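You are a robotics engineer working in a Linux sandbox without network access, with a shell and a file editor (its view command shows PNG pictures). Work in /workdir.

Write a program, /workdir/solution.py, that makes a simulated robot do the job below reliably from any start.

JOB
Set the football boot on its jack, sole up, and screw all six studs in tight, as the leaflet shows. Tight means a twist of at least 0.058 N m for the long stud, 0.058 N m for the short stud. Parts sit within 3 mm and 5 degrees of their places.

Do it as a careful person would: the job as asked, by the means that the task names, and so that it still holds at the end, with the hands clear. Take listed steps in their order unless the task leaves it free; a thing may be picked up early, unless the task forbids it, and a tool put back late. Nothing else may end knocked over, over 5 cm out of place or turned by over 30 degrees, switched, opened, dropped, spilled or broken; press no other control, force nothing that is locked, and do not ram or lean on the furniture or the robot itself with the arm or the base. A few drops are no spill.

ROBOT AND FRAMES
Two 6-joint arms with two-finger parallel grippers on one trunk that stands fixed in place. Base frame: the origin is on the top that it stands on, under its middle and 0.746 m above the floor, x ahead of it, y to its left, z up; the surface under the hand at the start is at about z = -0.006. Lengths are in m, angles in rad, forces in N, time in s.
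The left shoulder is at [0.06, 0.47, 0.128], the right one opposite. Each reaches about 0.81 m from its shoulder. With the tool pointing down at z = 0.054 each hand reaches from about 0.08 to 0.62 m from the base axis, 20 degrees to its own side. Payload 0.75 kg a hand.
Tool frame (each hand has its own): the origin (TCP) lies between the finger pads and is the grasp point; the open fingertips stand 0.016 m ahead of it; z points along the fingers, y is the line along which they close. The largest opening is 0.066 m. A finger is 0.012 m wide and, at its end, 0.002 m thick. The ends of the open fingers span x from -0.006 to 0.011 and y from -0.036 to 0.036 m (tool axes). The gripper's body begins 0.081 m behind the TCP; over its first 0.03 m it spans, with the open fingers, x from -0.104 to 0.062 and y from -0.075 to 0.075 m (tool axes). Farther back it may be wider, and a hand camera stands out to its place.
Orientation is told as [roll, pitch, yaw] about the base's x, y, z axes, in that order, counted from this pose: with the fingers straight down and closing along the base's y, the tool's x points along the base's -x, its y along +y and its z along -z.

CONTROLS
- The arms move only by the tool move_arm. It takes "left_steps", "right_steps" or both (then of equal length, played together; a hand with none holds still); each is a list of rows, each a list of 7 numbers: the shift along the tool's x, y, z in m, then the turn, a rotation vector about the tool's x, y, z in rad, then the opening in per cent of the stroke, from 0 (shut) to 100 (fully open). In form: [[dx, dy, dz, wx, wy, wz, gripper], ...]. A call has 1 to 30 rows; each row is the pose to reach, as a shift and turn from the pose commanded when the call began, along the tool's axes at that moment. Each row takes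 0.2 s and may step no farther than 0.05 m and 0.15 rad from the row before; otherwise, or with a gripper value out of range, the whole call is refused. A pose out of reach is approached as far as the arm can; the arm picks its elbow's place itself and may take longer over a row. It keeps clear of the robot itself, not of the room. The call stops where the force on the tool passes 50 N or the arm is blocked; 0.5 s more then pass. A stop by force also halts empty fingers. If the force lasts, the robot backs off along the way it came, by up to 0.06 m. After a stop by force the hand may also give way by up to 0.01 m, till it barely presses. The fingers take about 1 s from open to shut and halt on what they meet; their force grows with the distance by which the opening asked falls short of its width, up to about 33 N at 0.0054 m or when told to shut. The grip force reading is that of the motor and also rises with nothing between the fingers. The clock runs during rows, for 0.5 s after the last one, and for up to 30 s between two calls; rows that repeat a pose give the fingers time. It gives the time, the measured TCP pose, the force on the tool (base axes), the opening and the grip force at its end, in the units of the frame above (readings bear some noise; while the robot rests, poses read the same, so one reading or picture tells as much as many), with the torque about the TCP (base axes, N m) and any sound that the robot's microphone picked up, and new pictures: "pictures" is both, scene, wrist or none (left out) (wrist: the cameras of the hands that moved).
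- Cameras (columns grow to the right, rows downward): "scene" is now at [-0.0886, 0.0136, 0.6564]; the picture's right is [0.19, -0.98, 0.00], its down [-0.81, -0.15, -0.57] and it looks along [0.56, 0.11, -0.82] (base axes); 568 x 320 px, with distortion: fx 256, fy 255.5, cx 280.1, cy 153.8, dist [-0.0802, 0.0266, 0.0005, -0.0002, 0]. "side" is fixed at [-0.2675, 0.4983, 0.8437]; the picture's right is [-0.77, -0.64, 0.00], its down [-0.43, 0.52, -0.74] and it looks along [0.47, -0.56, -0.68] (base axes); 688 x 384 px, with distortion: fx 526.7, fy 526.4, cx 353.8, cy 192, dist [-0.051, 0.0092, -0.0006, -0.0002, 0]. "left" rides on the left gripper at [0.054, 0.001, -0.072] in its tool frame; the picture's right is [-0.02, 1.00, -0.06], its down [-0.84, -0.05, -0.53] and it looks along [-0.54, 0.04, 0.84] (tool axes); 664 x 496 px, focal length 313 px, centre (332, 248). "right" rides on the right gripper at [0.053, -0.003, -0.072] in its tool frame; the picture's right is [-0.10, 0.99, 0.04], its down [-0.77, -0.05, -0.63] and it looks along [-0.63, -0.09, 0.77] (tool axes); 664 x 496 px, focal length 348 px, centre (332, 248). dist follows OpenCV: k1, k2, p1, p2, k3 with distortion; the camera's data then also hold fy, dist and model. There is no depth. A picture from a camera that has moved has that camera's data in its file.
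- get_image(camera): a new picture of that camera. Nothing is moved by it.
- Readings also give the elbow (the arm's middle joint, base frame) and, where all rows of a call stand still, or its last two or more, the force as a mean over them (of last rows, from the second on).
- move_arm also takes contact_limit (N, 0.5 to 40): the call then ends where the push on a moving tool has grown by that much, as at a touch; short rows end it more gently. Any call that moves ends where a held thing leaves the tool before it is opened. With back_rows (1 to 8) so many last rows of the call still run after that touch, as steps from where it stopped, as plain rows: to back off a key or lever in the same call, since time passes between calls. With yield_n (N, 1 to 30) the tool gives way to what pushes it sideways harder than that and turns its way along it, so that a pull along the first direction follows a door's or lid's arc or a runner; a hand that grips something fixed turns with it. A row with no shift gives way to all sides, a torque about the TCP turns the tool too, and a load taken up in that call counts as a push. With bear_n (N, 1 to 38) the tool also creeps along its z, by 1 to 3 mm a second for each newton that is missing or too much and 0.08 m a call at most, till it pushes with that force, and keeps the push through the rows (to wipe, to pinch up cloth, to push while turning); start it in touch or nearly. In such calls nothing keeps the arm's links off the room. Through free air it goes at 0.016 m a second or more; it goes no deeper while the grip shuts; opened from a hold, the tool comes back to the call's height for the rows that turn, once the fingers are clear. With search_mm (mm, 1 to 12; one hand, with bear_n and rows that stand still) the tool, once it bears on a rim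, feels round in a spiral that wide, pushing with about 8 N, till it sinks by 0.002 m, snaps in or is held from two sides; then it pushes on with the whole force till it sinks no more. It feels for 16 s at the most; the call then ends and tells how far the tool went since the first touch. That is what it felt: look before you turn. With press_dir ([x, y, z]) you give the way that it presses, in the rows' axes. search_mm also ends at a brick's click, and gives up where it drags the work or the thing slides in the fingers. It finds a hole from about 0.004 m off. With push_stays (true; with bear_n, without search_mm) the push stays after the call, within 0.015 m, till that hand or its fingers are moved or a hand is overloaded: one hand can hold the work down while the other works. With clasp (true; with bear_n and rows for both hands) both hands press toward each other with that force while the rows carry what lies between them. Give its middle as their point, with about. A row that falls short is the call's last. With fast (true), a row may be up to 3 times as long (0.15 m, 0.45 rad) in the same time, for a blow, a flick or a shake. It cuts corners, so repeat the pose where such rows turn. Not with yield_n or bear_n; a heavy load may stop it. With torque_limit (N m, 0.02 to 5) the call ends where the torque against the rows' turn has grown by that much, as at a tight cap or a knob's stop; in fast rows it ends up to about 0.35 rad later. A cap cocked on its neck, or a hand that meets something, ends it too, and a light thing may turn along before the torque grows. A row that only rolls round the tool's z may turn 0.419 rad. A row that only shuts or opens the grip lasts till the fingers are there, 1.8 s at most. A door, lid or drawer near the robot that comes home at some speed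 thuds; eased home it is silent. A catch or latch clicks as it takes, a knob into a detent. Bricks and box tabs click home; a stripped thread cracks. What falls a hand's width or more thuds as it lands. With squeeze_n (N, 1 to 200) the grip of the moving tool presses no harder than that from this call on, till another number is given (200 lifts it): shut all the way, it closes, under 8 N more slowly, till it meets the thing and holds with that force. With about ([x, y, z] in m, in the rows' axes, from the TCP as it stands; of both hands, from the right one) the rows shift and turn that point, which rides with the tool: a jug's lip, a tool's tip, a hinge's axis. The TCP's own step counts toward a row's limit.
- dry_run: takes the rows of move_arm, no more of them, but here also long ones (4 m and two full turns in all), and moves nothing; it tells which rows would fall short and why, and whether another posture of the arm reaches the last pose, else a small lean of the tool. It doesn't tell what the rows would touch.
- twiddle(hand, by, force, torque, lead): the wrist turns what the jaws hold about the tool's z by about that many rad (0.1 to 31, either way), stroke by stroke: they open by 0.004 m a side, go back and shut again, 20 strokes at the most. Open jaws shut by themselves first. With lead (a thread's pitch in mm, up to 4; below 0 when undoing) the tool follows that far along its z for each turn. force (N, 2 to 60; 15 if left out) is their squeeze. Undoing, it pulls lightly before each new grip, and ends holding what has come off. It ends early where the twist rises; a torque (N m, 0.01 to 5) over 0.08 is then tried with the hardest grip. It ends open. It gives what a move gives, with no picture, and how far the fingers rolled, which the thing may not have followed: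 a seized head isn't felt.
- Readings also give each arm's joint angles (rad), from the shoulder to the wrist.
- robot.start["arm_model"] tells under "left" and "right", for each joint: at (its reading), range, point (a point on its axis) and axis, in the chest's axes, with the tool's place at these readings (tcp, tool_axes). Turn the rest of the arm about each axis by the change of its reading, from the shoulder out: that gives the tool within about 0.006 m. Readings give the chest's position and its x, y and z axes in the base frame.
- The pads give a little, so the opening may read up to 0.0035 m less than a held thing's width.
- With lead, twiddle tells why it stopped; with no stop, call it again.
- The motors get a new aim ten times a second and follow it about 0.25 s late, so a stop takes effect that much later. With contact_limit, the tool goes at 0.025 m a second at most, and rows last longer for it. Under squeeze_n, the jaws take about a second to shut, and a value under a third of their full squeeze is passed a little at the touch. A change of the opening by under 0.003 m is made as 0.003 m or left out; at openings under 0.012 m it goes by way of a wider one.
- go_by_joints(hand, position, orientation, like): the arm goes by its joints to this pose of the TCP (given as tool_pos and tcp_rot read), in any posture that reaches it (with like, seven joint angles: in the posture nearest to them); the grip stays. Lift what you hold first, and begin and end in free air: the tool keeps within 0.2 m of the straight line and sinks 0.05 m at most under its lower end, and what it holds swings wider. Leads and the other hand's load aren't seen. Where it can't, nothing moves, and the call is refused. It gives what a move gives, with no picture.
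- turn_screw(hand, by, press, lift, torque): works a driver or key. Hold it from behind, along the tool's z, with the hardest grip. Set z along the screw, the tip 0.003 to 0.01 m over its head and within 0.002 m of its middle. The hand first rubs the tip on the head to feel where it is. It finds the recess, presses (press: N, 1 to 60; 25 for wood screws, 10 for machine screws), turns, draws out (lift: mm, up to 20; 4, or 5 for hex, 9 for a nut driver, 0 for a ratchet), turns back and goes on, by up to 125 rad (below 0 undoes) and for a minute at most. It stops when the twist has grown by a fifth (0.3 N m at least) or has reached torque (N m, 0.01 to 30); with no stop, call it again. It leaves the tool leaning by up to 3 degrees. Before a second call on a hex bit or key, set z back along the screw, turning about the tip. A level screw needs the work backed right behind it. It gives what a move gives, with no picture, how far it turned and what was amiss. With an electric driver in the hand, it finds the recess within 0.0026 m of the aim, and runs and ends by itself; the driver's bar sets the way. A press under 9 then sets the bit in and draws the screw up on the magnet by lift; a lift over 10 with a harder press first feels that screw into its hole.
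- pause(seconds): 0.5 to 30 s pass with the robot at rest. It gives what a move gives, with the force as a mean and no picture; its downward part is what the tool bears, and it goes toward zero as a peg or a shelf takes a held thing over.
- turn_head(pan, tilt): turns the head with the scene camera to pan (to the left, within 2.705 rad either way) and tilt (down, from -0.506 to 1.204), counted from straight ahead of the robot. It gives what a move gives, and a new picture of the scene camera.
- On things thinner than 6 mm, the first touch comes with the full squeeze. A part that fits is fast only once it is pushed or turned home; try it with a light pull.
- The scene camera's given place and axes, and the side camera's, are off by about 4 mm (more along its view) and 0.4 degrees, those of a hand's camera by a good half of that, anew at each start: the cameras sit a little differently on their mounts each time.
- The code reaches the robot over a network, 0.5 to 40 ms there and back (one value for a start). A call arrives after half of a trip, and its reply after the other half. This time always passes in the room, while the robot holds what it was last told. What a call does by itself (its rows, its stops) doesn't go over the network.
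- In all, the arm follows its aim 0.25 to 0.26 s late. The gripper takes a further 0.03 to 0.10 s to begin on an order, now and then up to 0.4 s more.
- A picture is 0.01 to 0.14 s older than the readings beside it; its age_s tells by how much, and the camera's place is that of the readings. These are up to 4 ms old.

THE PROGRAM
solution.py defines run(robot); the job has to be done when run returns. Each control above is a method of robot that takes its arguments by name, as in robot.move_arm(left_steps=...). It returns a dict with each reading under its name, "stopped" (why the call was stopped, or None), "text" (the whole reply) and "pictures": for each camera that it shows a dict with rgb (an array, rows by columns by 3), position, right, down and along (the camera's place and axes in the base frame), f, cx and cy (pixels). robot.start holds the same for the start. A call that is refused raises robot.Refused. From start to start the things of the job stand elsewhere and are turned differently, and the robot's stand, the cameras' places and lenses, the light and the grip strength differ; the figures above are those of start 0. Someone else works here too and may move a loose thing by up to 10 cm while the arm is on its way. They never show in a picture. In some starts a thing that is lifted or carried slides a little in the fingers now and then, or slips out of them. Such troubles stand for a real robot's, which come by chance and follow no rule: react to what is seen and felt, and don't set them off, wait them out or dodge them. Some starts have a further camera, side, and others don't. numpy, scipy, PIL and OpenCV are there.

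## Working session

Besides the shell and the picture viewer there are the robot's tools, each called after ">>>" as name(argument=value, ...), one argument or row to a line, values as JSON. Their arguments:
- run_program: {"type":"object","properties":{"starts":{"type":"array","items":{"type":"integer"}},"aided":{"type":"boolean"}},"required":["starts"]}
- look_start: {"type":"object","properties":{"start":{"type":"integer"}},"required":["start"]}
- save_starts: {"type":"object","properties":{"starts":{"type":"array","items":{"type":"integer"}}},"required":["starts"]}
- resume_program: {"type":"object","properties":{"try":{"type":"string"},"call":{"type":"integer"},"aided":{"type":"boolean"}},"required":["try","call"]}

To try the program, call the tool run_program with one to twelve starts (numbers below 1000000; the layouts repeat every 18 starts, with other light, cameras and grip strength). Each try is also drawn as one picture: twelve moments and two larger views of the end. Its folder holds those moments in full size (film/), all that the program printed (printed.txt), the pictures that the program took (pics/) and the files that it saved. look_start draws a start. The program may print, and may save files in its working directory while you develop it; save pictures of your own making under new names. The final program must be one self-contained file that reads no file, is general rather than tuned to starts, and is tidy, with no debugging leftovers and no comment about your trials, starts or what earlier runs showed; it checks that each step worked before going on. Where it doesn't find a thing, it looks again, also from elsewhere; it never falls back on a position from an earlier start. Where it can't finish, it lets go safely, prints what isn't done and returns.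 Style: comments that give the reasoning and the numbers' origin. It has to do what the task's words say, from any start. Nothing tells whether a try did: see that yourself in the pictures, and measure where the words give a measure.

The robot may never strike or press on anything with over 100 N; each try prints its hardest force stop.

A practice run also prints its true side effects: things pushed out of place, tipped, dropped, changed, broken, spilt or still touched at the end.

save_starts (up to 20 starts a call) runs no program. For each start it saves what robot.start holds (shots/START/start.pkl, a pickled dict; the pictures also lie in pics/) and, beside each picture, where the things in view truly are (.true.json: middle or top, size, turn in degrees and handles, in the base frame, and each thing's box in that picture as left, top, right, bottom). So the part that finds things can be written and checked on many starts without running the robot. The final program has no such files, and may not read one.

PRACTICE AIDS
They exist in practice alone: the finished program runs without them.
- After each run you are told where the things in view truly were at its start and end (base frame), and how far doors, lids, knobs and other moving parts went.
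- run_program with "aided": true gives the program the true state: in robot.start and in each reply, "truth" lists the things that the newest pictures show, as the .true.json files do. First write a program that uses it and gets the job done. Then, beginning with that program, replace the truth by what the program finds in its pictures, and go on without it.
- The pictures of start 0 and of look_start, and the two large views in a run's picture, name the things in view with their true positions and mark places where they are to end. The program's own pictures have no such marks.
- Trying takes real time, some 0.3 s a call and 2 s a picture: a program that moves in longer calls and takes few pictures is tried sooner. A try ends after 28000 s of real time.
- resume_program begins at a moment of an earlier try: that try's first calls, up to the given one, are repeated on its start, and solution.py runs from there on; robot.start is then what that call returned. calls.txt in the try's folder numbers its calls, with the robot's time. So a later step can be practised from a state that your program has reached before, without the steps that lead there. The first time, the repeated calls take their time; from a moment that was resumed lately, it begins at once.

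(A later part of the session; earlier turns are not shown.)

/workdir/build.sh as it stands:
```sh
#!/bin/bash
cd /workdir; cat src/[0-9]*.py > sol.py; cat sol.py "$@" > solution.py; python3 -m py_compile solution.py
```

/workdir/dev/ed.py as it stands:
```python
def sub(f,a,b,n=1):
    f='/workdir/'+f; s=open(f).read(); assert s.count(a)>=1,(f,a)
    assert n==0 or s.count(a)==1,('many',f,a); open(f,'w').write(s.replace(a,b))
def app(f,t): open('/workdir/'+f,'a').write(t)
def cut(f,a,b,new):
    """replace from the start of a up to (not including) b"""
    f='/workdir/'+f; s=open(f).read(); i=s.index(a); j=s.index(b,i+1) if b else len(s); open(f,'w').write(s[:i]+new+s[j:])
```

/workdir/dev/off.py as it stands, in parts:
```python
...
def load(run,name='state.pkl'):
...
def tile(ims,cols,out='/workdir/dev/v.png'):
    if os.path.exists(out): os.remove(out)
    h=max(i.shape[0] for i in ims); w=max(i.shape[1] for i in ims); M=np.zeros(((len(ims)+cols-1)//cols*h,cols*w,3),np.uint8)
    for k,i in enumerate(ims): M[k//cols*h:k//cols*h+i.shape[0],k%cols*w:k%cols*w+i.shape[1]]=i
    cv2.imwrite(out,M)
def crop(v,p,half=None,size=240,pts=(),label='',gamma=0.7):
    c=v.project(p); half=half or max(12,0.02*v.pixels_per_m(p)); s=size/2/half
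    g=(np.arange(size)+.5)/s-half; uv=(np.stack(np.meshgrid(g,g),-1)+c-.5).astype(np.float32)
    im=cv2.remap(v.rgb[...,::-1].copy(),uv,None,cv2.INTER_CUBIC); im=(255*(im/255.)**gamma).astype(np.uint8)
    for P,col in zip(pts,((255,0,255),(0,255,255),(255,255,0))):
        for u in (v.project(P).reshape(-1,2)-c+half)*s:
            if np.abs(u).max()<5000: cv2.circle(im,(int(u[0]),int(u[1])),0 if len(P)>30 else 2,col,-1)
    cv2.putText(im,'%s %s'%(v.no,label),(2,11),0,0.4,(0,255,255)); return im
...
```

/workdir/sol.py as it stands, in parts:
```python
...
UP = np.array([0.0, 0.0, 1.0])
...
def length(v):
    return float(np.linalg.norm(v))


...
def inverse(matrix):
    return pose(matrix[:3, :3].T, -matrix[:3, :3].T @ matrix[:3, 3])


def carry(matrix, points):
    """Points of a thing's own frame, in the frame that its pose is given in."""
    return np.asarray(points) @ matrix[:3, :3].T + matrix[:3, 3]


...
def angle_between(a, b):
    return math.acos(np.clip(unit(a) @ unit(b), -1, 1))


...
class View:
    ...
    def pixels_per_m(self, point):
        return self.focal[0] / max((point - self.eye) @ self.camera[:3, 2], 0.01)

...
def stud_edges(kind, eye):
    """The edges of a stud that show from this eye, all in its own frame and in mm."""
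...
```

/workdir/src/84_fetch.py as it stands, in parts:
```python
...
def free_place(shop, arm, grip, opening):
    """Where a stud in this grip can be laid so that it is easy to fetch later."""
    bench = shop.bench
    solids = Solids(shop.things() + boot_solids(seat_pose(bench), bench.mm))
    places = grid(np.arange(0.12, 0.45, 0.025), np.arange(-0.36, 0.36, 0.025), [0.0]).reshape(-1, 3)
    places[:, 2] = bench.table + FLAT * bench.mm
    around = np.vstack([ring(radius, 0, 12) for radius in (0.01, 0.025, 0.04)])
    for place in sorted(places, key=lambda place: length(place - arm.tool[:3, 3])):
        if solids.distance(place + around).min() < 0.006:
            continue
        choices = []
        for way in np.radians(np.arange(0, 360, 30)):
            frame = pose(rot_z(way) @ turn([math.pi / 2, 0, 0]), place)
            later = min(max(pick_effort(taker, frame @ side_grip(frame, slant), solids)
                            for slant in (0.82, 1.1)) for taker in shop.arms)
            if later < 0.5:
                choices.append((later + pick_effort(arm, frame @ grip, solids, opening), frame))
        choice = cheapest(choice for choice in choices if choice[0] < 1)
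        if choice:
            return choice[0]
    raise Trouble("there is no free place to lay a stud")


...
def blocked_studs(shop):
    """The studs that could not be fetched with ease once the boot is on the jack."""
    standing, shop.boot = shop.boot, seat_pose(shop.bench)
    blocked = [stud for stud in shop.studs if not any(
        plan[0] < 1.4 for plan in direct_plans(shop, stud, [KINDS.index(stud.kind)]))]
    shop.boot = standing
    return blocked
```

View /workdir/dev/v.png

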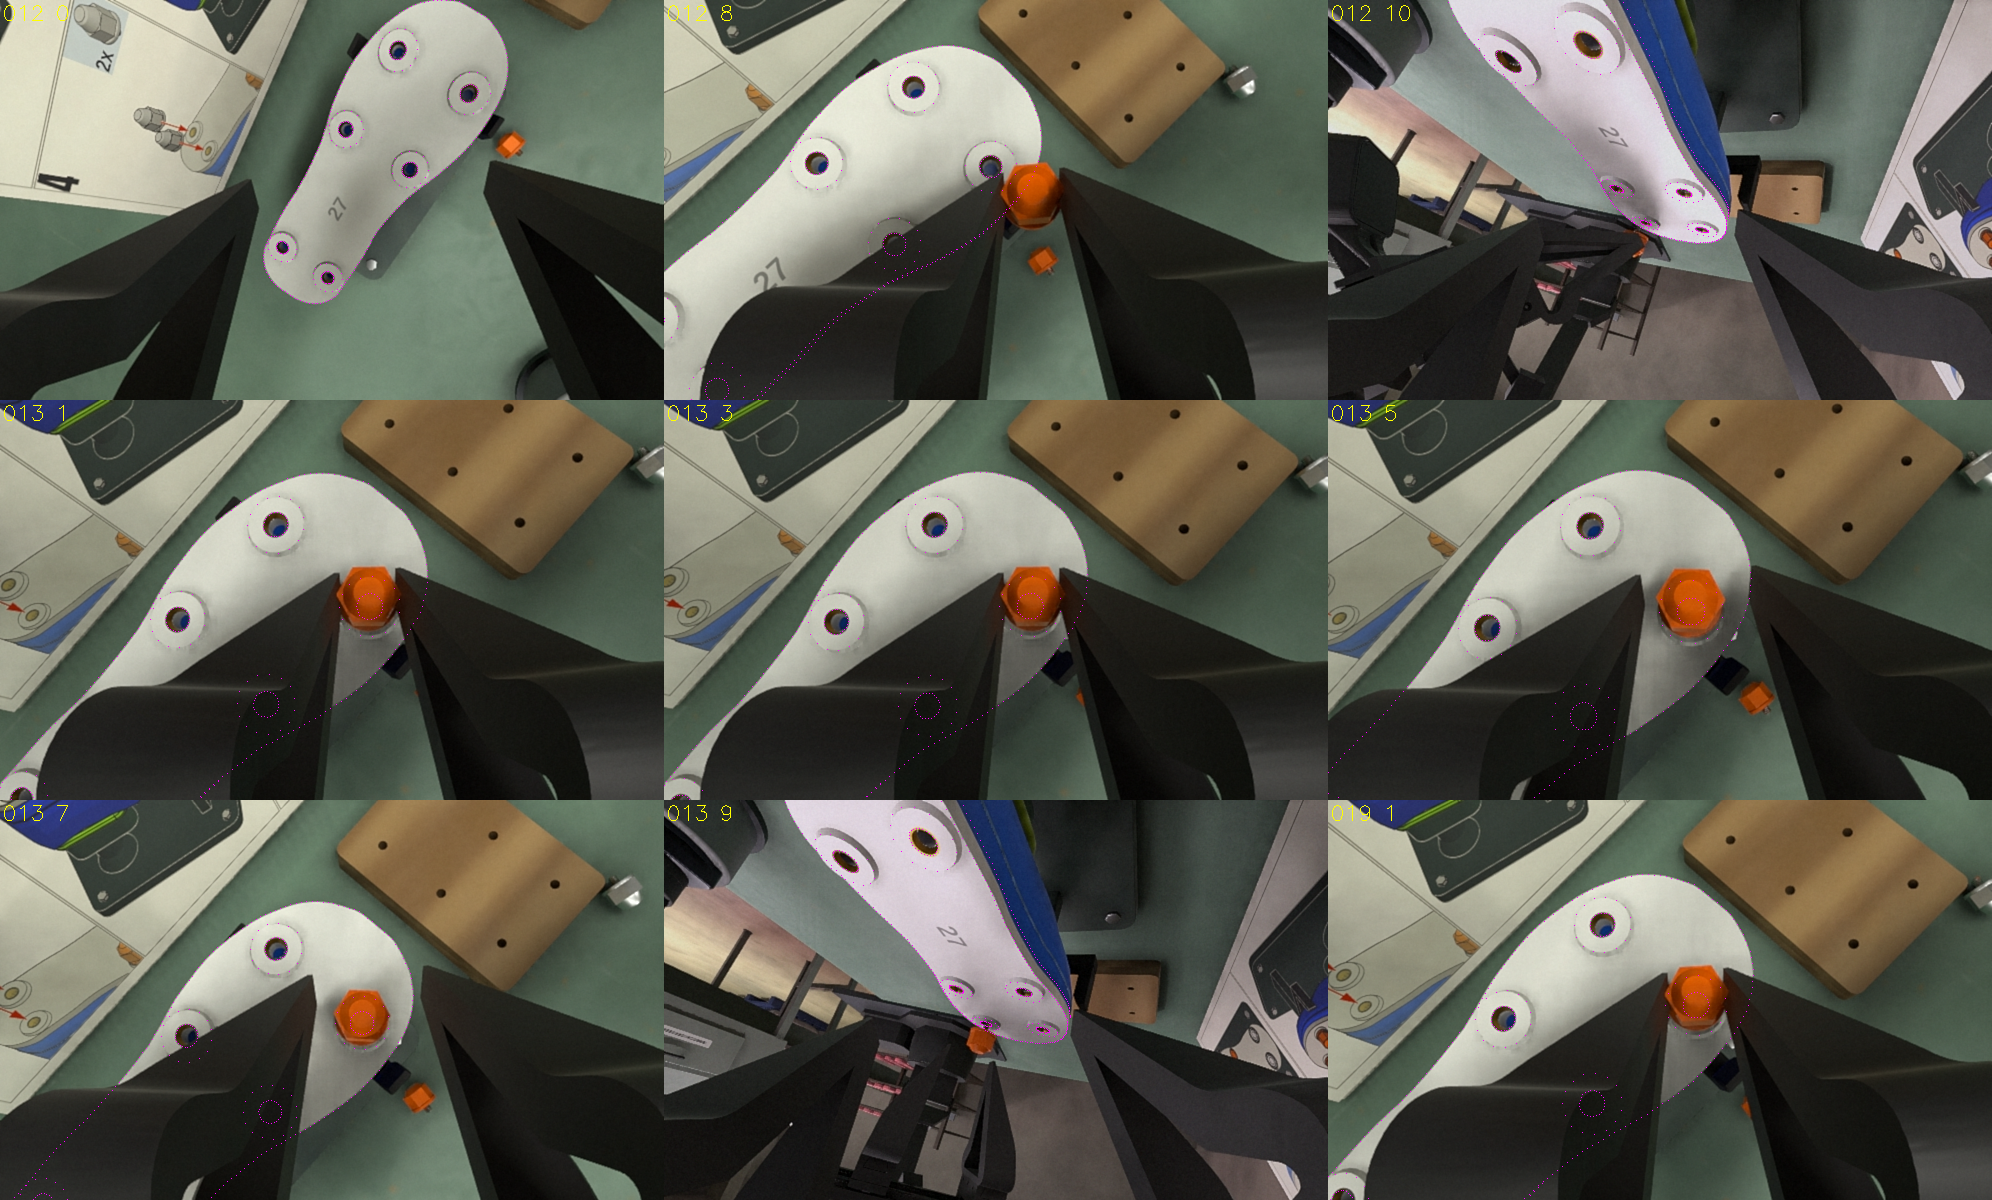

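```bash
cd /workdir/dev; python3 - <<'E'
from ed import *
sub('src/84_fetch.py','plan[0] < 1.4','plan[0] < 2.5')
sub('src/84_fetch.py','if choice[0] < 1)','if choice[0] < 1.6)')
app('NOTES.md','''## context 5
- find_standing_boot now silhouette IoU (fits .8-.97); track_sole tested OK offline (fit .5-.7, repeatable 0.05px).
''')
E
../build.sh dev/dbg.py
```

```text
(no output)
```

>>> run_program(
  starts=[0,1,2,4],
  aided=true,
)

```text
start 0: the program ran to its end; ended at 1355 s after 865 calls; force stops 1, the hardest at 50 N; side effects: none; picture: runs/020_start0/film.png
truly, at the start (base frame, m): football boot middle [0.278, 0.18, 0.034], turned -162.0 degrees; long stud middle [0.246, -0.271, 0.002], turned -180.0 degrees; long stud middle [0.353, -0.266, 0.002], turned 103.0 degrees; short stud middle [0.303, 0.022, 0.011], turned 146.0 degrees; short stud middle [0.208, -0.091, 0.002], turned 4.0 degrees; short stud middle [0.258, -0.304, 0.002], turned -148.0 degrees; short stud middle [0.328, -0.309, 0.002], turned -128.0 degrees; leaflet middle [0.494, -0.037, 0.127], turned -77.0 degrees
truly, at the end (base frame, m): football boot middle [0.265, -0.015, 0.065], turned -76.0 degrees; long stud middle [0.246, -0.271, 0.002], turned -180.0 degrees; long stud middle [0.353, -0.266, 0.002], turned 103.0 degrees; short stud middle [0.291, -0.024, 0.109], turned -73.0 degrees; short stud middle [0.259, -0.079, 0.109], turned 75.0 degrees; short stud middle [0.303, -0.112, 0.002], turned -16.0 degrees; short stud middle [0.299, -0.069, 0.109], turned 80.0 degrees; leaflet middle [0.494, -0.037, 0.127], turned -77.0 degrees
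trying again: the left arm was stopped in row 7 (left hand): the force on the tool passed its limit at 50 N (the readings are from after the stop); the commanded pose is now the measured one
trying again: the boot is no longer where it was seen
short stud 4 is seated and held a twist of 0.34 N m
short stud 1 is seated and held a twist of 0.32 N m
trying again: the thread does not catch the short stud
trying again: the thread does not catch the short stud
trying again: there is no free place to lay a stud
short stud 2 is seated and held a twist of 0.24 N m
trying again: no short stud lies within reach
trying again: no short stud lies within reach
trying again: no short stud lies within reach
trying again: no short stud lies within reach
trying again: no short stud lies within reach
rying(shop, fit_stud, kind)
    ~~~~~~~~~~~^^^^^^^^^^^^^^^^^^^^^^
  File "solution.py", line 2144, in keep_trying
    return step(shop, *arguments)
  File "solution.py", line 2121, in fit_stud
    raise Trouble(f"no {kind} stud lies within reach")
<run_path>.Trouble: no short stud lies within reach

start 1: the program ran to its end; ended at 1669 s after 867 calls; force stops 0; side effects: none; picture: runs/020_start1/film.png
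truly, at the start (base frame, m): football boot middle [0.365, 0.205, 0.028], turned 166.0 degrees; long stud middle [0.23, -0.145, -0.003], turned 159.0 degrees; long stud middle [0.444, 0.109, -0.003], turned 175.0 degrees; short stud middle [0.306, 0.016, 0.007], turned 74.0 degrees; short stud middle [0.21, -0.217, -0.003], turned 19.0 degrees; short stud middle [0.223, -0.004, -0.003], turned -59.0 degrees; short stud middle [0.475, 0.043, -0.003], turned 160.0 degrees; leaflet middle [0.605, 0.038, 0.123], turned -91.0 degrees
truly, at the end (base frame, m): football boot middle [0.327, 0.041, 0.058], turned -91.0 degrees; long stud middle [0.23, -0.145, -0.003], turned 159.0 degrees; long stud middle [0.444, 0.109, -0.003], turned 175.0 degrees; short stud middle [0.215, 0.063, -0.003], turned -151.0 degrees; short stud middle [0.21, -0.217, -0.003], turned 19.0 degrees; short stud middle [0.131, -0.038, -0.003], turned -45.0 degrees; short stud middle [0.348, 0.026, 0.099], turned -157.0 degrees; leaflet middle [0.605, 0.038, 0.123], turned -91.0 degrees
short stud 4 is seated and held a twist of 0.30 N m
trying again: a short stud is no longer where it was seen
trying again: no short stud lies within reach
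trying again: no short stud lies within reach
trying again: no short stud lies within reach
trying again: no short stud lies within reach
rying(shop, fit_stud, kind)
    ~~~~~~~~~~~^^^^^^^^^^^^^^^^^^^^^^
  File "solution.py", line 2144, in keep_trying
    return step(shop, *arguments)
  File "solution.py", line 2121, in fit_stud
    raise Trouble(f"no {kind} stud lies within reach")
<run_path>.Trouble: no short stud lies within reach

start 2: the program ran to its end; ended at 1516 s after 819 calls; force stops 1, the hardest at 50 N; side effects: boot is still touched; picture: runs/020_start2/film.png
truly, at the start (base frame, m): football boot middle [0.244, 0.239, 0.035], turned 150.0 degrees; long stud middle [0.143, 0.042, 0.003], turned 59.0 degrees; long stud middle [0.261, -0.28, 0.003], turned 76.0 degrees; short stud middle [0.107, -0.066, 0.003], turned -162.0 degrees; short stud middle [0.322, -0.028, 0.003], turned 168.0 degrees; short stud middle [0.294, -0.166, 0.003], turned 3.0 degrees; short stud middle [0.144, -0.25, 0.003], turned 143.0 degrees; leaflet middle [0.486, -0.096, 0.128], turned -107.0 degrees
truly, at the end (base frame, m): football boot middle [0.172, 0.029, 0.029], turned 15.0 degrees; long stud middle [0.142, 0.045, 0.003], turned -31.0 degrees; long stud middle [0.262, -0.278, 0.003], turned 11.0 degrees; short stud middle [0.264, -0.283, 0.017], turned 30.0 degrees; short stud middle [0.2, -0.01, 0.021], turned -165.0 degrees; short stud middle [0.235, -0.001, 0.066], turned 15.0 degrees; short stud middle [0.243, 0.001, 0.026], turned 180.0 degrees; leaflet middle [0.486, -0.096, 0.128], turned -107.0 degrees
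trying again: the sole of the lifted boot is not to be seen
trying again: the sole of the lifted boot is not to be seen
trying again: the fingers did not close on the boot's waist
short stud 3 is seated and held a twist of 0.24 N m
short stud 1 is seated and held a twist of 0.23 N m
trying again: the sole is not to be seen where it should be
trying again: the sole is not to be seen where it should be
trying again: the right arm was stopped in row 2 (right hand): the force on the tool passed its limit at 50 N (the readings are from after the stop); the commanded pose is now the measured one
trying again: a short stud is no longer where it was seen
trying again: no short stud lies within reach
rying(shop, fit_stud, kind)
    ~~~~~~~~~~~^^^^^^^^^^^^^^^^^^^^^^
  File "solution.py", line 2144, in keep_trying
    return step(shop, *arguments)
  File "solution.py", line 2121, in fit_stud
    raise Trouble(f"no {kind} stud lies within reach")
<run_path>.Trouble: no short stud lies within reach

start 4: the program ran to its end; ended at 179 s after 73 calls; force stops 1, the hardest at 50 N; side effects: none; picture: runs/020_start4/film.png
truly, at the start (base frame, m): football boot middle [0.157, 0.244, 0.038], turned -111.0 degrees; long stud middle [0.295, 0.054, 0.004], turned 76.0 degrees; long stud middle [0.34, -0.04, 0.004], turned -82.0 degrees; short stud middle [0.153, 0.032, 0.004], turned 70.0 degrees; short stud middle [0.384, -0.156, 0.004], turned -48.0 degrees; short stud middle [0.298, 0.141, 0.004], turned -5.0 degrees; short stud middle [0.253, -0.081, 0.004], turned -77.0 degrees; leaflet middle [0.503, 0.044, 0.129], turned -76.0 degrees
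truly, at the end (base frame, m): football boot middle [0.157, 0.244, 0.038], turned -111.0 degrees; long stud middle [0.295, 0.054, 0.004], turned 76.0 degrees; long stud middle [0.34, -0.04, 0.004], turned -82.0 degrees; short stud middle [0.153, 0.032, 0.004], turned 70.0 degrees; short stud middle [0.384, -0.156, 0.004], turned -48.0 degrees; short stud middle [0.298, 0.141, 0.004], turned -5.0 degrees; short stud middle [0.253, -0.081, 0.004], turned -77.0 degrees; leaflet middle [0.503, 0.044, 0.129], turned -76.0 degrees
^^^^
  File "solution.py", line 494, in travel
    raise Trouble(f"the {self.side} arm was {stopped}")
<run_path>.Trouble: the left arm was stopped in row 3 (left hand): the force on the tool passed its limit at 50 N (the readings are from after the stop); the commanded pose is now the measured one
```

```bash
cd /workdir; grep -v "  step" runs/020_start0/log.txt | cut -c1-190 | head -120
```

```text
  33   53 inspect 15 long 0.284 [ 240.28 -270.55    1.67] est y-172 t48 | truth ('long ', [0.246, -0.271, 0.002], -180.0, 90)
  35   56 inspect 16 short 0.532 [204.91 -91.21  -0.12] est y5 t89 | truth ('short', [0.208, -0.091, 0.002], 4.0, 90)
  37   60 inspect 17 long 0.219 [ 353.26 -259.86    1.65] est y73 t118 | truth ('long ', [0.353, -0.266, 0.002], 103.0, 90)
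  39   64 inspect 18 short 0.527 [294.92  23.92   9.67] est y147 t89 | truth ('short', [0.303, 0.022, 0.011], 146.0, 90)
  41   68 inspect 19 short 0.384 [ 257.13 -303.9     1.67] est y32 t48 | truth ('short', [0.258, -0.304, 0.002], -148.0, 90)
  43   70 inspect 20 short 0.488 [ 326.03 -308.93   -0.12] est y-127 t89 | truth ('short', [0.328, -0.309, 0.002], -128.0, 90)
  46   74 inspect 21 long 0.193 [355.34 143.35  -0.12] est y97 t89 | truth ('footb', [0.278, 0.18, 0.034], -162.0, 180)
  67   99 inspect: nothing 31 [ 387.   -221.      0.54]
  69  101 inspect: nothing 32 [ 321.   -215.     16.22]
  71  104 inspect 33 long 0.184 [285.18 -67.09  11.44] est y151 t118 | truth ('short', [0.208, -0.091, 0.002], 4.0, 90)
  93  133 inspect: nothing 43 [294.    79.     0.54]
  95  136 inspect 44 long 0.449 [295.11  25.28  11.46] est y137 t48 | truth ('short', [0.303, 0.022, 0.011], 146.0, 90)
  98  143 inspect 45 long 0.161 [ 452.4  -253.11   -0.12] est y121 t89 | truth ('long ', [0.353, -0.266, 0.002], 103.0, 90)
  98  143 checkpoint 98 surveyed
 119  171 inspect 55 long 0.244 [ 354.16 -260.01    1.67] est y106 t48 | truth ('long ', [0.353, -0.266, 0.002], 103.0, 90)
 121  173 inspect 56 long 0.383 [ 244.   -270.9    -0.12] est y-178 t89 | truth ('long ', [0.246, -0.271, 0.002], -180.0, 90)
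 124  180 inspect 57 long 0.213 [355.35 145.61  -0.12] est y-73 t89 | truth ('footb', [0.278, 0.18, 0.034], -162.0, 180)
 127  187 inspect 58 long 0.254 [ 449.95 -255.02   -0.12] est y12 t89 | truth ('long ', [0.353, -0.266, 0.002], 103.0, 90)
 148  213 inspect: nothing 68 [ 372.   -140.      0.54]
 150  216 inspect 69 long 0.189 [280.02 -52.13   9.67] est y8 t89 | truth ('short', [0.303, 0.022, 0.011], 146.0, 90)
 152  218 inspect: nothing 70 [ 246.   -113.      0.54]
 173  243 inspect: nothing 80 [ 390.   -221.      0.54]
 177  249 inspect 81 long 0.174 [366.52 102.84   1.65] est y-82 t118 | truth ('short', [0.303, 0.022, 0.011], 146.0, 90)
 180  256    ! move_arm ['stopped in row 7 (left hand): the force on the tool passed its limit at 50 N (the readings are from after the stop); the commanded pose is now the measured one']
 180  256 TROUBLE the left arm was stopped in row 7 (left hand): the force on the tool passed its limit at 50 N (the readings are from after the stop); the commanded pose is now the measured
 201  279 inspect 91 long 0.400 [ 351.72 -264.95   -0.12] est y103 t89 | truth ('long ', [0.353, -0.266, 0.002], 103.0, 90)
 204  284 pick 92 right short 0.563 [ 0.5  -0.02  0.54] [0.   0.01 0.  ] est y5 t89 | truth ('short', [0.208, -0.091, 0.002], 4.0, 90)
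 208  286 gripped [0.67 0.2  0.15] 0.016
 216  297 inspect 93 short 0.521 [ 144.34 -134.59   -0.12] est y-60 t89 | truth ('short', [0.148, -0.132, 0.002], -61.0, 90)
 219  302 pick 94 left short 0.500 [ 0.87 -0.38  0.48] [ 0.   -0.01 -0.  ] est y147 t89 | truth ('short', [0.303, 0.022, 0.011], 146.0, 90)
 222  303 gripped [-0.22  0.27 -0.1 ] 0.015
 230  314 inspect 95 short 0.476 [146.4  138.95  -0.12] est y-179 t89 | truth ('short', [0.154, 0.139, 0.002], -180.0, 90)
 230  314 checkpoint 230 cleared
 232  316 boot 0.896 0.008
 235  322 boot close 0.513 0.171
 235  322 TROUBLE the boot is no longer where it was seen
 237  325 boot 0.965 0.172
 239  327 boot 0.952 0.000
 241  329 boot close 0.884 0.001
 250  358 passing [-0.2   0.56  0.29] [0.   0.02 0.01]
 253  370 nearer False
 260  382 held [-0.64 -0.74 -0.37] [-0.01 -0.01 -0.01]
 263  392 held [ 0.27  0.06 -0.64] [-0.01  0.01  0.01]
 266  412    ! move_arm ['the right tool went since the first touch: [-0.0016, -0.0011, 0.0002]']
 266  412 searched [-1.09 -0.23 -2.64]
 270  417 seated [-0.4  -0.2  -0.48] [ 0.01 -0.   -0.01]
 270  417 checkpoint 270 next stud
 270  418 plan left 3 slant 55.000
 273  424 pick 106 left short 0.530 [-0.4  -0.61 -0.59] [-0.    0.02  0.  ] est y-179 t89 | truth ('short', [0.154, 0.139, 0.002], -180.0, 90)
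 280  428 gripped [ 0.21  0.72 -0.28] 0.015
 284  439 in hand 107 0.411 [ 1.33  0.64 -0.29] [-0.02  0.    0.01]
 284  439 socket 107 0.702 [0.38 1.93 0.33]
 288  445 down [-0.68 -0.13  0.7 ] [0.11 0.21 1.87] w15.4 g33 F[-1.5  1.4  5.2] T[ 0.1   0.15 -0.04]  sag[  1.  -8. -26. -28.   6.  21.]
 289  446 socket 108 0.632 [ 0.87 -0.15 -0.11]
 291  448 socket 109 0.636 [ 0.74 -0.44  0.7 ]
 291  448 tug 0.133 [-0.01  0.29 -0.55] est y92 t1 | truth ('short', [0.291, -0.026, 0.116], 174.0, 0)
 294  451 checkpoint 294 started
 298  458 socket 110 0.656 [-1.44 -0.89 -0.18]
 298  458 socket 111 0.724 [ 0.89 -1.62  0.17]
 298  458 standing 110 0.540 0.555 [-0.06 -0.   11.84] gap 6.347 0.002 est y144 t0 | truth ('short', [0.291, -0.025, 0.116], 174.0, 0)
 305  463 regrip [-0.72  1.43 -2.41] [ 0.61  0.52 -1.33] w14.3 g8 F[ 1.8 -3.4  0.4] T[0.11 0.06 0.02]  sag[  1.  -3. -18. -21.  11.  -8.]
 311  473 regrip [ 0.43 -0.42 -0.01] [0.8  0.12 0.84] w14.4 g8 F[ 2.4 -4.5  2.1] T[ 0.03 -0.06 -0.03]  sag[  0.  -1. -28. -22.  17.  -5.]
 318  482 regrip [0.78 0.81 0.28] [-1.27  0.83  0.35] w14.4 g7 F[-4.9 13.  -0.8] T[-0.12 -0.17 -0.05]  sag[  0.   3. -37. -23.  24.  -4.]
 322  490 regrip [0.99 0.17 0.16] [-0.58  0.32  1.08] w14.3 g10 F[-2.3  7.   0.5] T[-0.11 -0.02  0.08]  sag[  0.   3. -37. -23.  24.  -4.]
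 328  498 regrip [ 0.25 -1.11  0.49] [0.33 0.52 0.81] w14.3 g9 F[-1.   2.3 -0.8] T[ 0.05  0.14 -0.03]  sag[  0.   2. -37. -22.  17.   2.]
 333  507 regrip [0.17 0.25 0.03] [ 1.21 -1.09  0.53] w14.4 g6 F[  6.9 -13.2   4.1] T[0.18 0.13 0.01]  sag[  1.  -1. -33. -23.  13.   7.]
 338  515 regrip [-0.19  0.48 -0.14] [ 0.3  -2.08  0.38] w14.3 g9 F[-1.   1.  -0.4] T[-0.12 -0.17 -0.01]  sag[  1.  -1. -33. -24.  14.   9.]
 345  523 regrip [-0.17  1.66 -2.  ] [-0.08 -0.28  1.94] w13.9 g18 F[0.7 0.4 0.3] T[ 0.13  0.06 -0.04]  sag[  0.  -4. -24. -24.  17.   5.]
 371  550 regrip [-0.54  2.93  0.05] [ 0.1  -2.88 -0.06] w13.9 g18 F[  5.3 -10.8   4.4] T[0.09 0.14 0.02]  sag[  1.  -5. -25. -22.  21.  -6.]
 390  569   readings [0.53 0.44 0.43 0.39] 0.105
 396  574 socket 112 0.655 [-3.09 -1.1  -0.29]
 396  575 socket 113 0.709 [-0.44 -1.54  0.32]
 396  575 standing 112 0.539 0.507 [-0.06  0.15  4.98] gap -0.508 -0.013 est y136 t0 | truth ('short', [0.289, -0.026, 0.11], -75.0, 0)
 396  575 checkpoint 396 next stud
 396  576 plan right 0 slant 55.000
 399  583 pick 114 right short 0.595 [0.19 1.05 1.17] [-0. -0. -0.] est y-60 t89 | truth ('short', [0.148, -0.132, 0.002], -61.0, 90)
 402  585 gripped [-0.25  0.92 -0.03] 0.015
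 405  593 in hand 115 0.442 [ 0.45 -0.02 -0.  ] [-0.04 -0.   -0.04]
 405  593 socket 115 0.680 [ 0.05 -0.32 -0.25]
 410  598 down [0.28 0.19 0.7 ] [0.48 0.57 0.53] w15.4 g33 F[-0.3 -1.2  4.7] T[-0.01  0.11  0.06]  sag[ -4. -10.   1.   6. -14.  -8.]
 411  599 socket 116 0.708 [1.15 0.29 0.28]
 413  601 socket 117 0.713 [1.42 1.07 0.08]
 413  601 tug 0.357 [-0.28  0.62 -0.36] est y-128 t0 | truth ('short', [0.256, -0.078, 0.116], -39.0, 0)
 416  604 checkpoint 416 started
 420  609 socket 118 0.542 [-0.21  0.74  1.02]
 420  609 socket 119 0.618 [ 1.19  1.04 -0.96]
 420  610 standing 118 0.601 0.542 [ 0.91 -0.13 12.66] gap 7.165 0.036 est y112 t0 | truth ('short', [0.256, -0.079, 0.115], -39.0, 0)
 431  616 regrip [ 0.36  0.33 -0.01] [-0.24  0.03  0.03] w14.3 g9 F[-2.  -1.8 -0.1] T[0.08 0.03 0.05]  sag[ -6.  -8.  -2.  -0. -17.   3.]
 435  623 regrip [ 0.56  0.13 -0.12] [-0.63 -0.09  0.11] w14.3 g9 F[-1.7 -3.2  0.2] T[0.04 0.04 0.1 ]  sag[ -6.  -8.  -2.  -0. -17.   3.]
 440  631 regrip [ 0.16 -0.62 -0.23] [-0.07  0.94  0.22] w14.4 g6 F[-0.2  0.1  0.2] T[-0.06  0.04  0.05]  sag[ -6.  -8.  -0.  -1. -17.  11.]
 444  640 regrip [-0.28 -1.16 -0.2 ] [0.43 0.54 0.21] w14.3 g9 F[ 0.1 -2.2 -0.6] T[-0.08  0.17  0.1 ]  sag[ -6.  -8.  -0.  -1. -17.  11.]
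 449  648 regrip [-0.1  -0.2  -0.29] [0.03 0.6  0.27] w14.4 g7 F[0.4 2.5 0.1] T[ 0.   -0.03  0.12]  sag[ -6.  -8.  -0.  -1. -17.  15.]
 454  656 regrip [-0.1  -0.84 -0.1 ] [0.22 0.84 0.12] w14.4 g7 F[-1.2 -1.1  0.5] T[ 0.13 -0.11  0.12]  sag[ -6.  -8.  -0.  -1. -15.  19.]
 459  664 regrip [-0.09 -0.32 -0.18] [-0.4  -0.45  0.07] w14.5 g6 F[-0.4 -0.1 -0.5] T[-0.01  0.14 -0.02]  sag[ -6.  -8.  -0.  -1. -15.  11.]
 465  673 regrip [ 0.4   0.73 -0.25] [0.17 0.85 0.58] w14.4 g7 F[-0.3 -0.8  0.1] T[-0.02 -0.06  0.02]  sag[ -6.  -8.  -0.  -2. -22.   8.]
 471  680 regrip [-0.21  0.58 -0.27] [ 0.21 -0.37  0.37] w13.8 g19 F[2.  2.8 1.5] T[-0.09  0.15  0.01]  sag[ -6.  -8.  -0.  -1. -14.  12.]
 486  694   readings [0.6  0.41 0.45 0.41] 0.151
 492  698 socket 120 0.561 [-0.17 -0.57  0.39]
 492  698 socket 121 0.655 [-0.94 -0.82  1.61]
 492  699 standing 120 0.577 0.556 [0.1  0.08 4.67] gap -0.819 0.022 est y103 t0 | truth ('short', [0.255, -0.08, 0.11], 73.0, 0)
 492  699 checkpoint 492 next stud
 492  699 plan right 1 slant 55.000
 494  702 pick 122 right short 0.352 [ 0.01  0.49 -0.13] [-0.   -0.01 -0.01] est y32 t48 | truth ('short', [0.258, -0.304, 0.002], -148.0, 90)
 497  704 gripped [-0.47  0.04 -0.14] 0.016
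 501  714 in hand 123 0.203 [ 0.04  0.12 -0.03] [ 0.11 -0.02 -0.05]
 501  714 socket 123 0.655 [ 0.24 -0.28  0.36]
 506  719 down [ 0.09 -0.46  0.31] [-0.39  0.29 -0.95] w16.2 g32 F[1.7 1.2 4.4] T[-0.1   0.13  0.06]  sag[ -6.  -8.  -2.   5.  -9. -14.]
 507  720 socket 124 0.669 [-0.49  0.2  -0.58]
 509  722 socket 125 0.652 [-0.66 -0.43 -0.32]
 509  722 tug 6.259 [3.85 3.77 0.42] est y-128 t1 | truth ('short', [0.295, -0.066, 0.119], -37.0, 145)
 512  725 in hand 126 0.233 [-0.21  0.3  -0.14] [-0.    0.   -0.01]
 512  725 socket 126 0.691 [-0.21  0.01 -0.37]
 520  732 down [-1.04 -0.46 -0.01] [-1.03 -0.36 -0.76] w16.1 g33 F[0.7 0.3 3. ] T[-0.13  0.09  0.07]  sag[ -7.  -9.   1.   6.  -3. -13.]
 521  733 socket 127 0.673 [-0.05  0.08 -0.1 ]
 523  734 socket 128 0.650 [-0.37 -0.03 -0.29]
 523  734 tug 8.243 [5.49 3.36 0.03] est y-125 t1 | truth ('short', [0.293, -0.066, 0.121], -33.0, 145)
 526  737 in hand 129 0.216 [-0.28  0.05  0.01] [ 0.01 -0.   -0.03]
 526  737 socket 129 0.695 [ 0.02 -0.12  0.23]
 530  742 down [-0.61  0.1  -0.24] [2.   0.55 0.13] w16.1 g33 F[1.1 0.7 3.5] T[-0.15  0.09  0.08]  sag[ -5. -12.  -3.   4. -11. -10.]
 531  742 socket 130 0.684 [-0.08  0.09 -0.38]
```

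```bash
cd /workdir; cut -c1-190 runs/020_start4/log.txt | head -50
```

```text
  34   57 inspect 15 short 0.505 [155.34  32.14   2.56] est y70 t89 | truth ('short', [0.153, 0.032, 0.004], 70.0, 90)
  36   60 inspect 16 long 0.210 [297.6   56.72   4.38] est y-72 t48 | truth ('long ', [0.295, 0.054, 0.004], 76.0, 90)
  38   62 inspect 17 short 0.508 [301.23 142.01   2.56] est y-3 t89 | truth ('short', [0.298, 0.141, 0.004], -5.0, 90)
  41   68 inspect 18 short 0.531 [ 389.55 -153.93    2.56] est y-48 t89 | truth ('short', [0.384, -0.156, 0.004], -48.0, 90)
  43   70 inspect 19 short 0.503 [255.7  -80.85   2.56] est y-76 t89 | truth ('short', [0.253, -0.081, 0.004], -77.0, 90)
  45   73 inspect 20 long 0.266 [345.39 -40.71   7.39] est y-93 t180 | truth ('long ', [0.34, -0.04, 0.004], -82.0, 90)
  47   76 inspect 21 long 0.164 [59.36  3.95  4.38] est y-62 t48 | truth ('short', [0.153, 0.032, 0.004], 70.0, 90)
  70  103 inspect 31 long 0.282 [368.14 222.25   2.56] est y-75 t89 | truth ('short', [0.298, 0.141, 0.004], -5.0, 90)
  73  111    ! move_arm ['stopped in row 3 (left hand): the force on the tool passed its limit at 50 N (the readings are from after the stop); the commanded pose is now the measured one']
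  73  111 Traceback (most recent call last):
  File "solution.py", line 2235, in run
    try: _run(Spy(robot))
         ~~~~^^^^^^^^^^^^
  File "solution.py", line 2170, in run
    survey(shop, shop.get_bearings())
    ~~~~~~^^^^^^^^^^^^^^^^^^^^^^^^^^^
  File "solution.py", line 1731, in survey
    stud = inspect(shop, place)
  File "solution.py", line 1693, in inspect
    view = shop.look_at(arm, place + ring(0.012, 0.008, 8), (0.13, 0.3), 0.9)
  File "solution.py", line 1423, in look_at
    arm.travel(tool)
    ~~~~~~~~~~^^^^^^
  File "solution.py", line 494, in travel
    raise Trouble(f"the {self.side} arm was {stopped}")
<run_path>.Trouble: the left arm was stopped in row 3 (left hand): the force on the tool passed its limit at 50 N (the readings are from after the stop); the commanded pose is now the measur
```

```bash
cd /workdir/dev; cat > t7.py <<'E'
from off import *
ims=[]
for run in ('020_start0','020_start4','020_start1','020_start2'):
    w,V,S=load(run); b=w.bench
    for v in V:
        for n in v.note:
            if n[0]=='inspect' and (n[2]=='long' or n[3]<.45):
                s=n[5]; P=carry(s['frame'],stud_edges(s['kind'],carry(inverse(s['frame']),v.eye)/b.mm)[0]*b.mm)
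                ims.append(crop(v,s['frame'][:3,3],None,150,[P],'%s %.2f t%d'%(run[-1],n[3],math.degrees(math.acos(s['frame'][2,2])))))
tile(ims,9)
E
python3 t7.py; sed -n 70,76p ../runs/020_start4/calls.txt | cut -c1-300; grep -n "inspect\|TROUBLE\|  !" ../runs/020_start1/log.txt | cut -c1-150 | grep -v "long 0\.[12]\|nothing"
```

```text
70 163.7 s get_image
71 171.0 s move_arm
72 177.5 s move_arm
73 178.5 s move_arm
1:  37   62 inspect 16 short 0.542 [311.67  21.93   6.53] est y75 t89 | truth ('short', [0.306, 0.016, 0.007], 74.0, 90)
2:  39   65 inspect 17 short 0.590 [229.79  -1.85  -2.66] est y-58 t89 | truth ('short', [0.223, -0.004, -0.003], -59.0, 90)
4:  44   72 inspect 19 long 0.497 [ 219.44 -211.24   -2.66] est y19 t89 | truth ('short', [0.21, -0.217, -0.003], 19.0, 90)
8:  75  115 inspect 32 short 0.376 [480.2   48.24  -0.98] est y-20 t48 | truth ('short', [0.475, 0.043, -0.003], 160.0, 90)
26: 208  306 inspect 84 long 0.413 [220.1   65.89  -2.66] est y-149 t89 | truth ('short', [0.215, 0.063, -0.003], -151.0, 90)
29: 222  321 inspect 86 short 0.563 [195.51 -33.67  -2.66] est y-59 t89 | truth ('short', [0.188, -0.036, -0.003], -61.0, 90)
32: 240  346 inspect 88 short 0.567 [446.19 264.89  -0.98] est y-121 t48 | truth ('short', [0.443, 0.26, -0.002], 58.0, 45)
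40: 271  423    ! move_arm ['the right tool went since the first touch: [0.0005, 0.0013, -0.0152]', 'stopped in row 5 (right hand): it sank and bears 
148: 467  663 TROUBLE a short stud is no longer where it was seen
149: 489  691 inspect 126 long 0.528 [138.94 -35.71  -2.66] est y-58 t89 | truth ('short', [0.131, -0.038, -0.003], -45.0, 90)
159: 550  777 TROUBLE no short stud lies within reach
169: 629  883 TROUBLE no short stud lies within reach
179: 706  989 TROUBLE no short stud lies within reach
189: 786 1092 TROUBLE no short stud lies within reach
199: 867 1199 TROUBLE no short stud lies within reachTraceback (most recent call last):
  File "/workdir/dev/t7.py", line 9, in <module>
    ims.append(crop(v,s['frame'][:3,3],None,150,[P],'%s %.2f t%d'%(run[-1],n[3],math.degrees(math.acos(s['frame'][2,2])))))
                                                                                             ~~~~~~~~~^^^^^^^^^^^^^^^^^
ValueError: math domain error
```

View /workdir/dev/v.png

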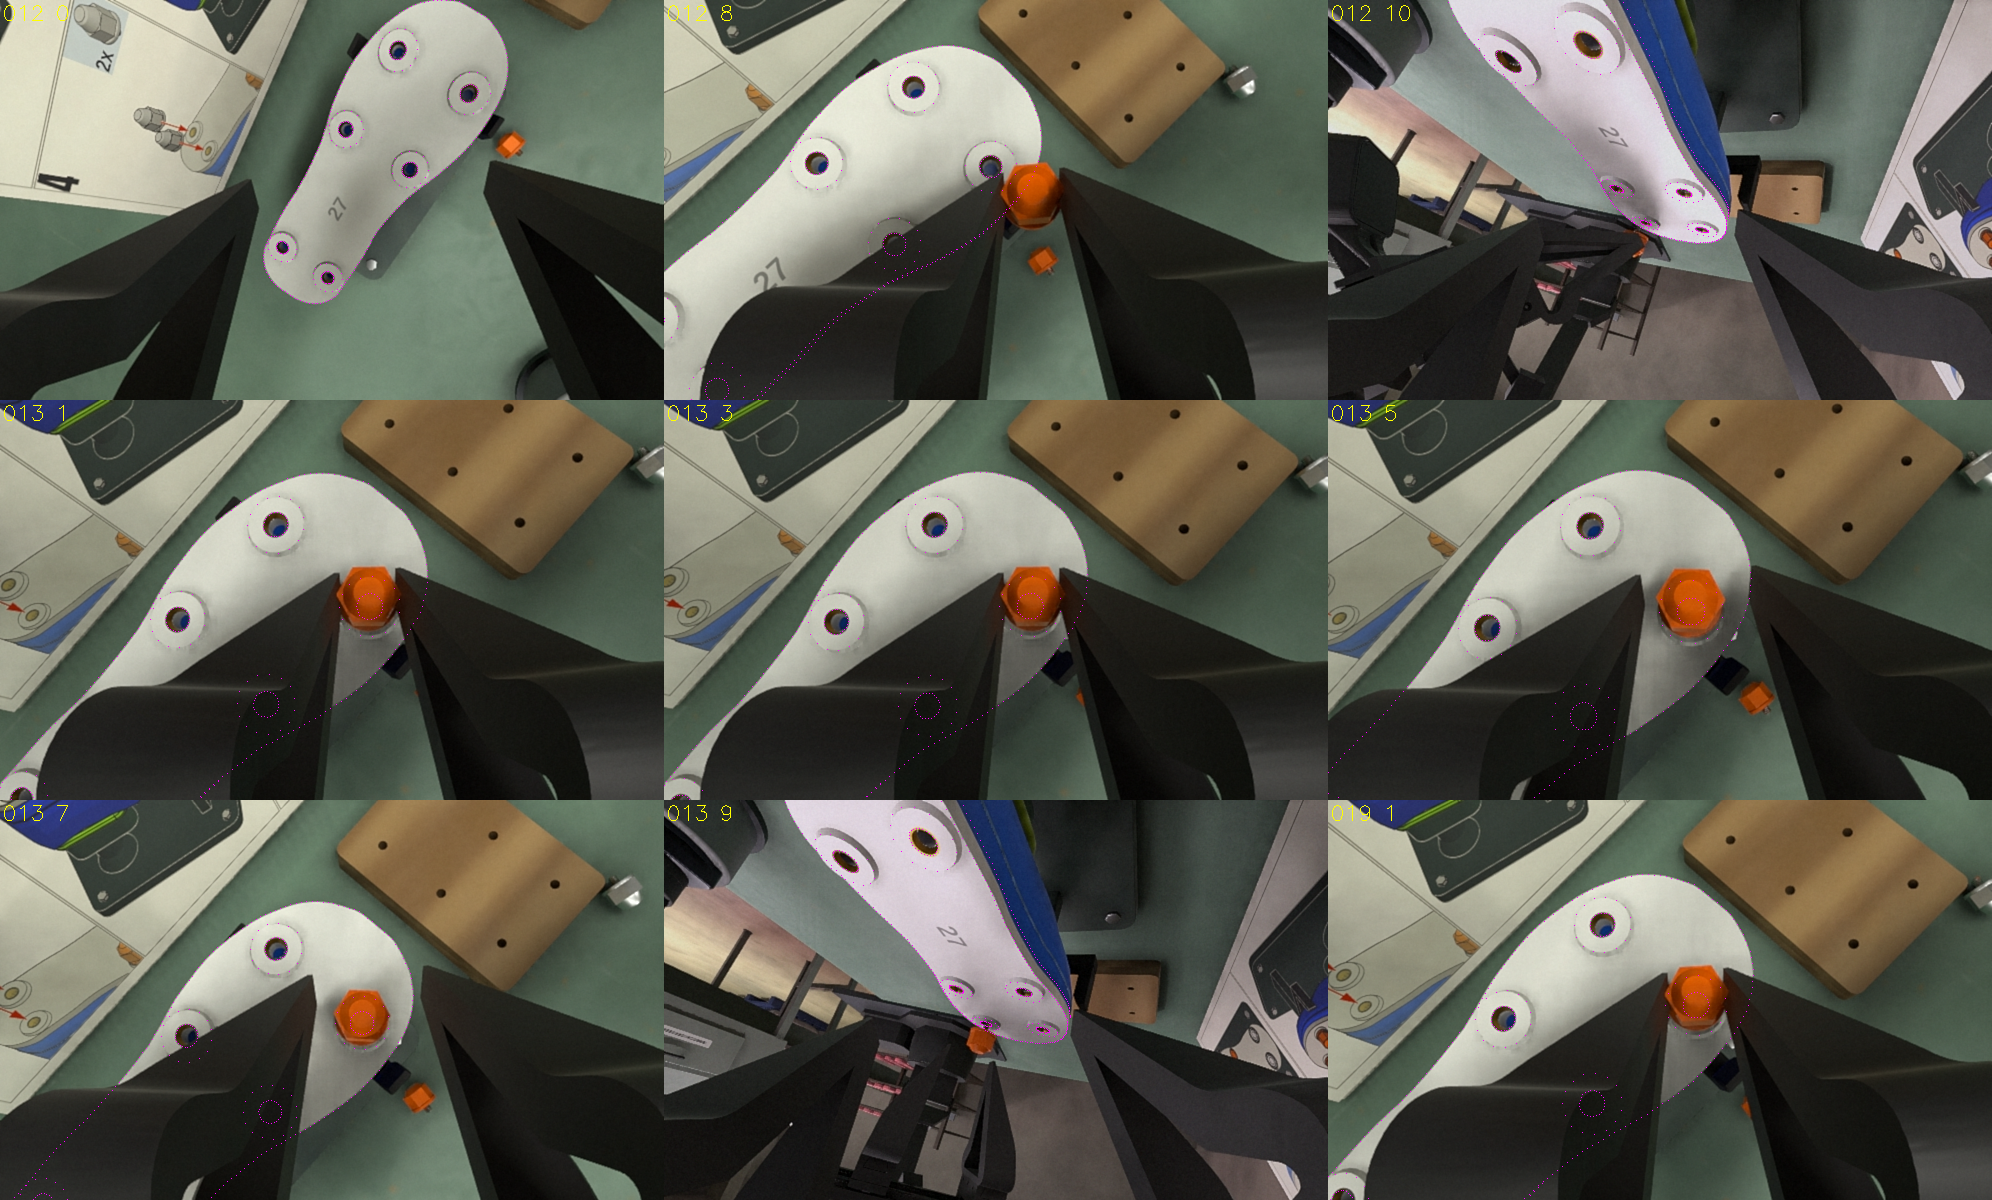

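```bash
cd /workdir/dev; echo "if os.path.exists('/workdir/dev/v.png'): os.remove('/workdir/dev/v.png')" >> off.py; cat > t7.py <<'E'
from off import *
ims=[]
for run in ('020_start0','020_start4','020_start1','020_start2'):
    w,V,S=load(run); b=w.bench
    for v in V:
        for n in v.note:
            if n[0]=='inspect' and (n[2]=='long' or n[3]<.45):
                s=n[5]
                if min(length(t['centre']-s['frame'][:3,3]) for t in v.truth)>.025: continue
                P=carry(s['frame'],stud_edges(s['kind'],carry(inverse(s['frame']),v.eye)/b.mm)[0]*b.mm)
                ims.append(crop(v,s['frame'][:3,3],None,180,[P],'%s %.2f t%d %.1f'%(run[-1],n[3],math.degrees(angle_between(s['frame'][:3,2],UP)),v.pixels_per_m(P[0])/1e3)))
tile(ims,7)
E
python3 t7.py
```

```text
(no output)
```

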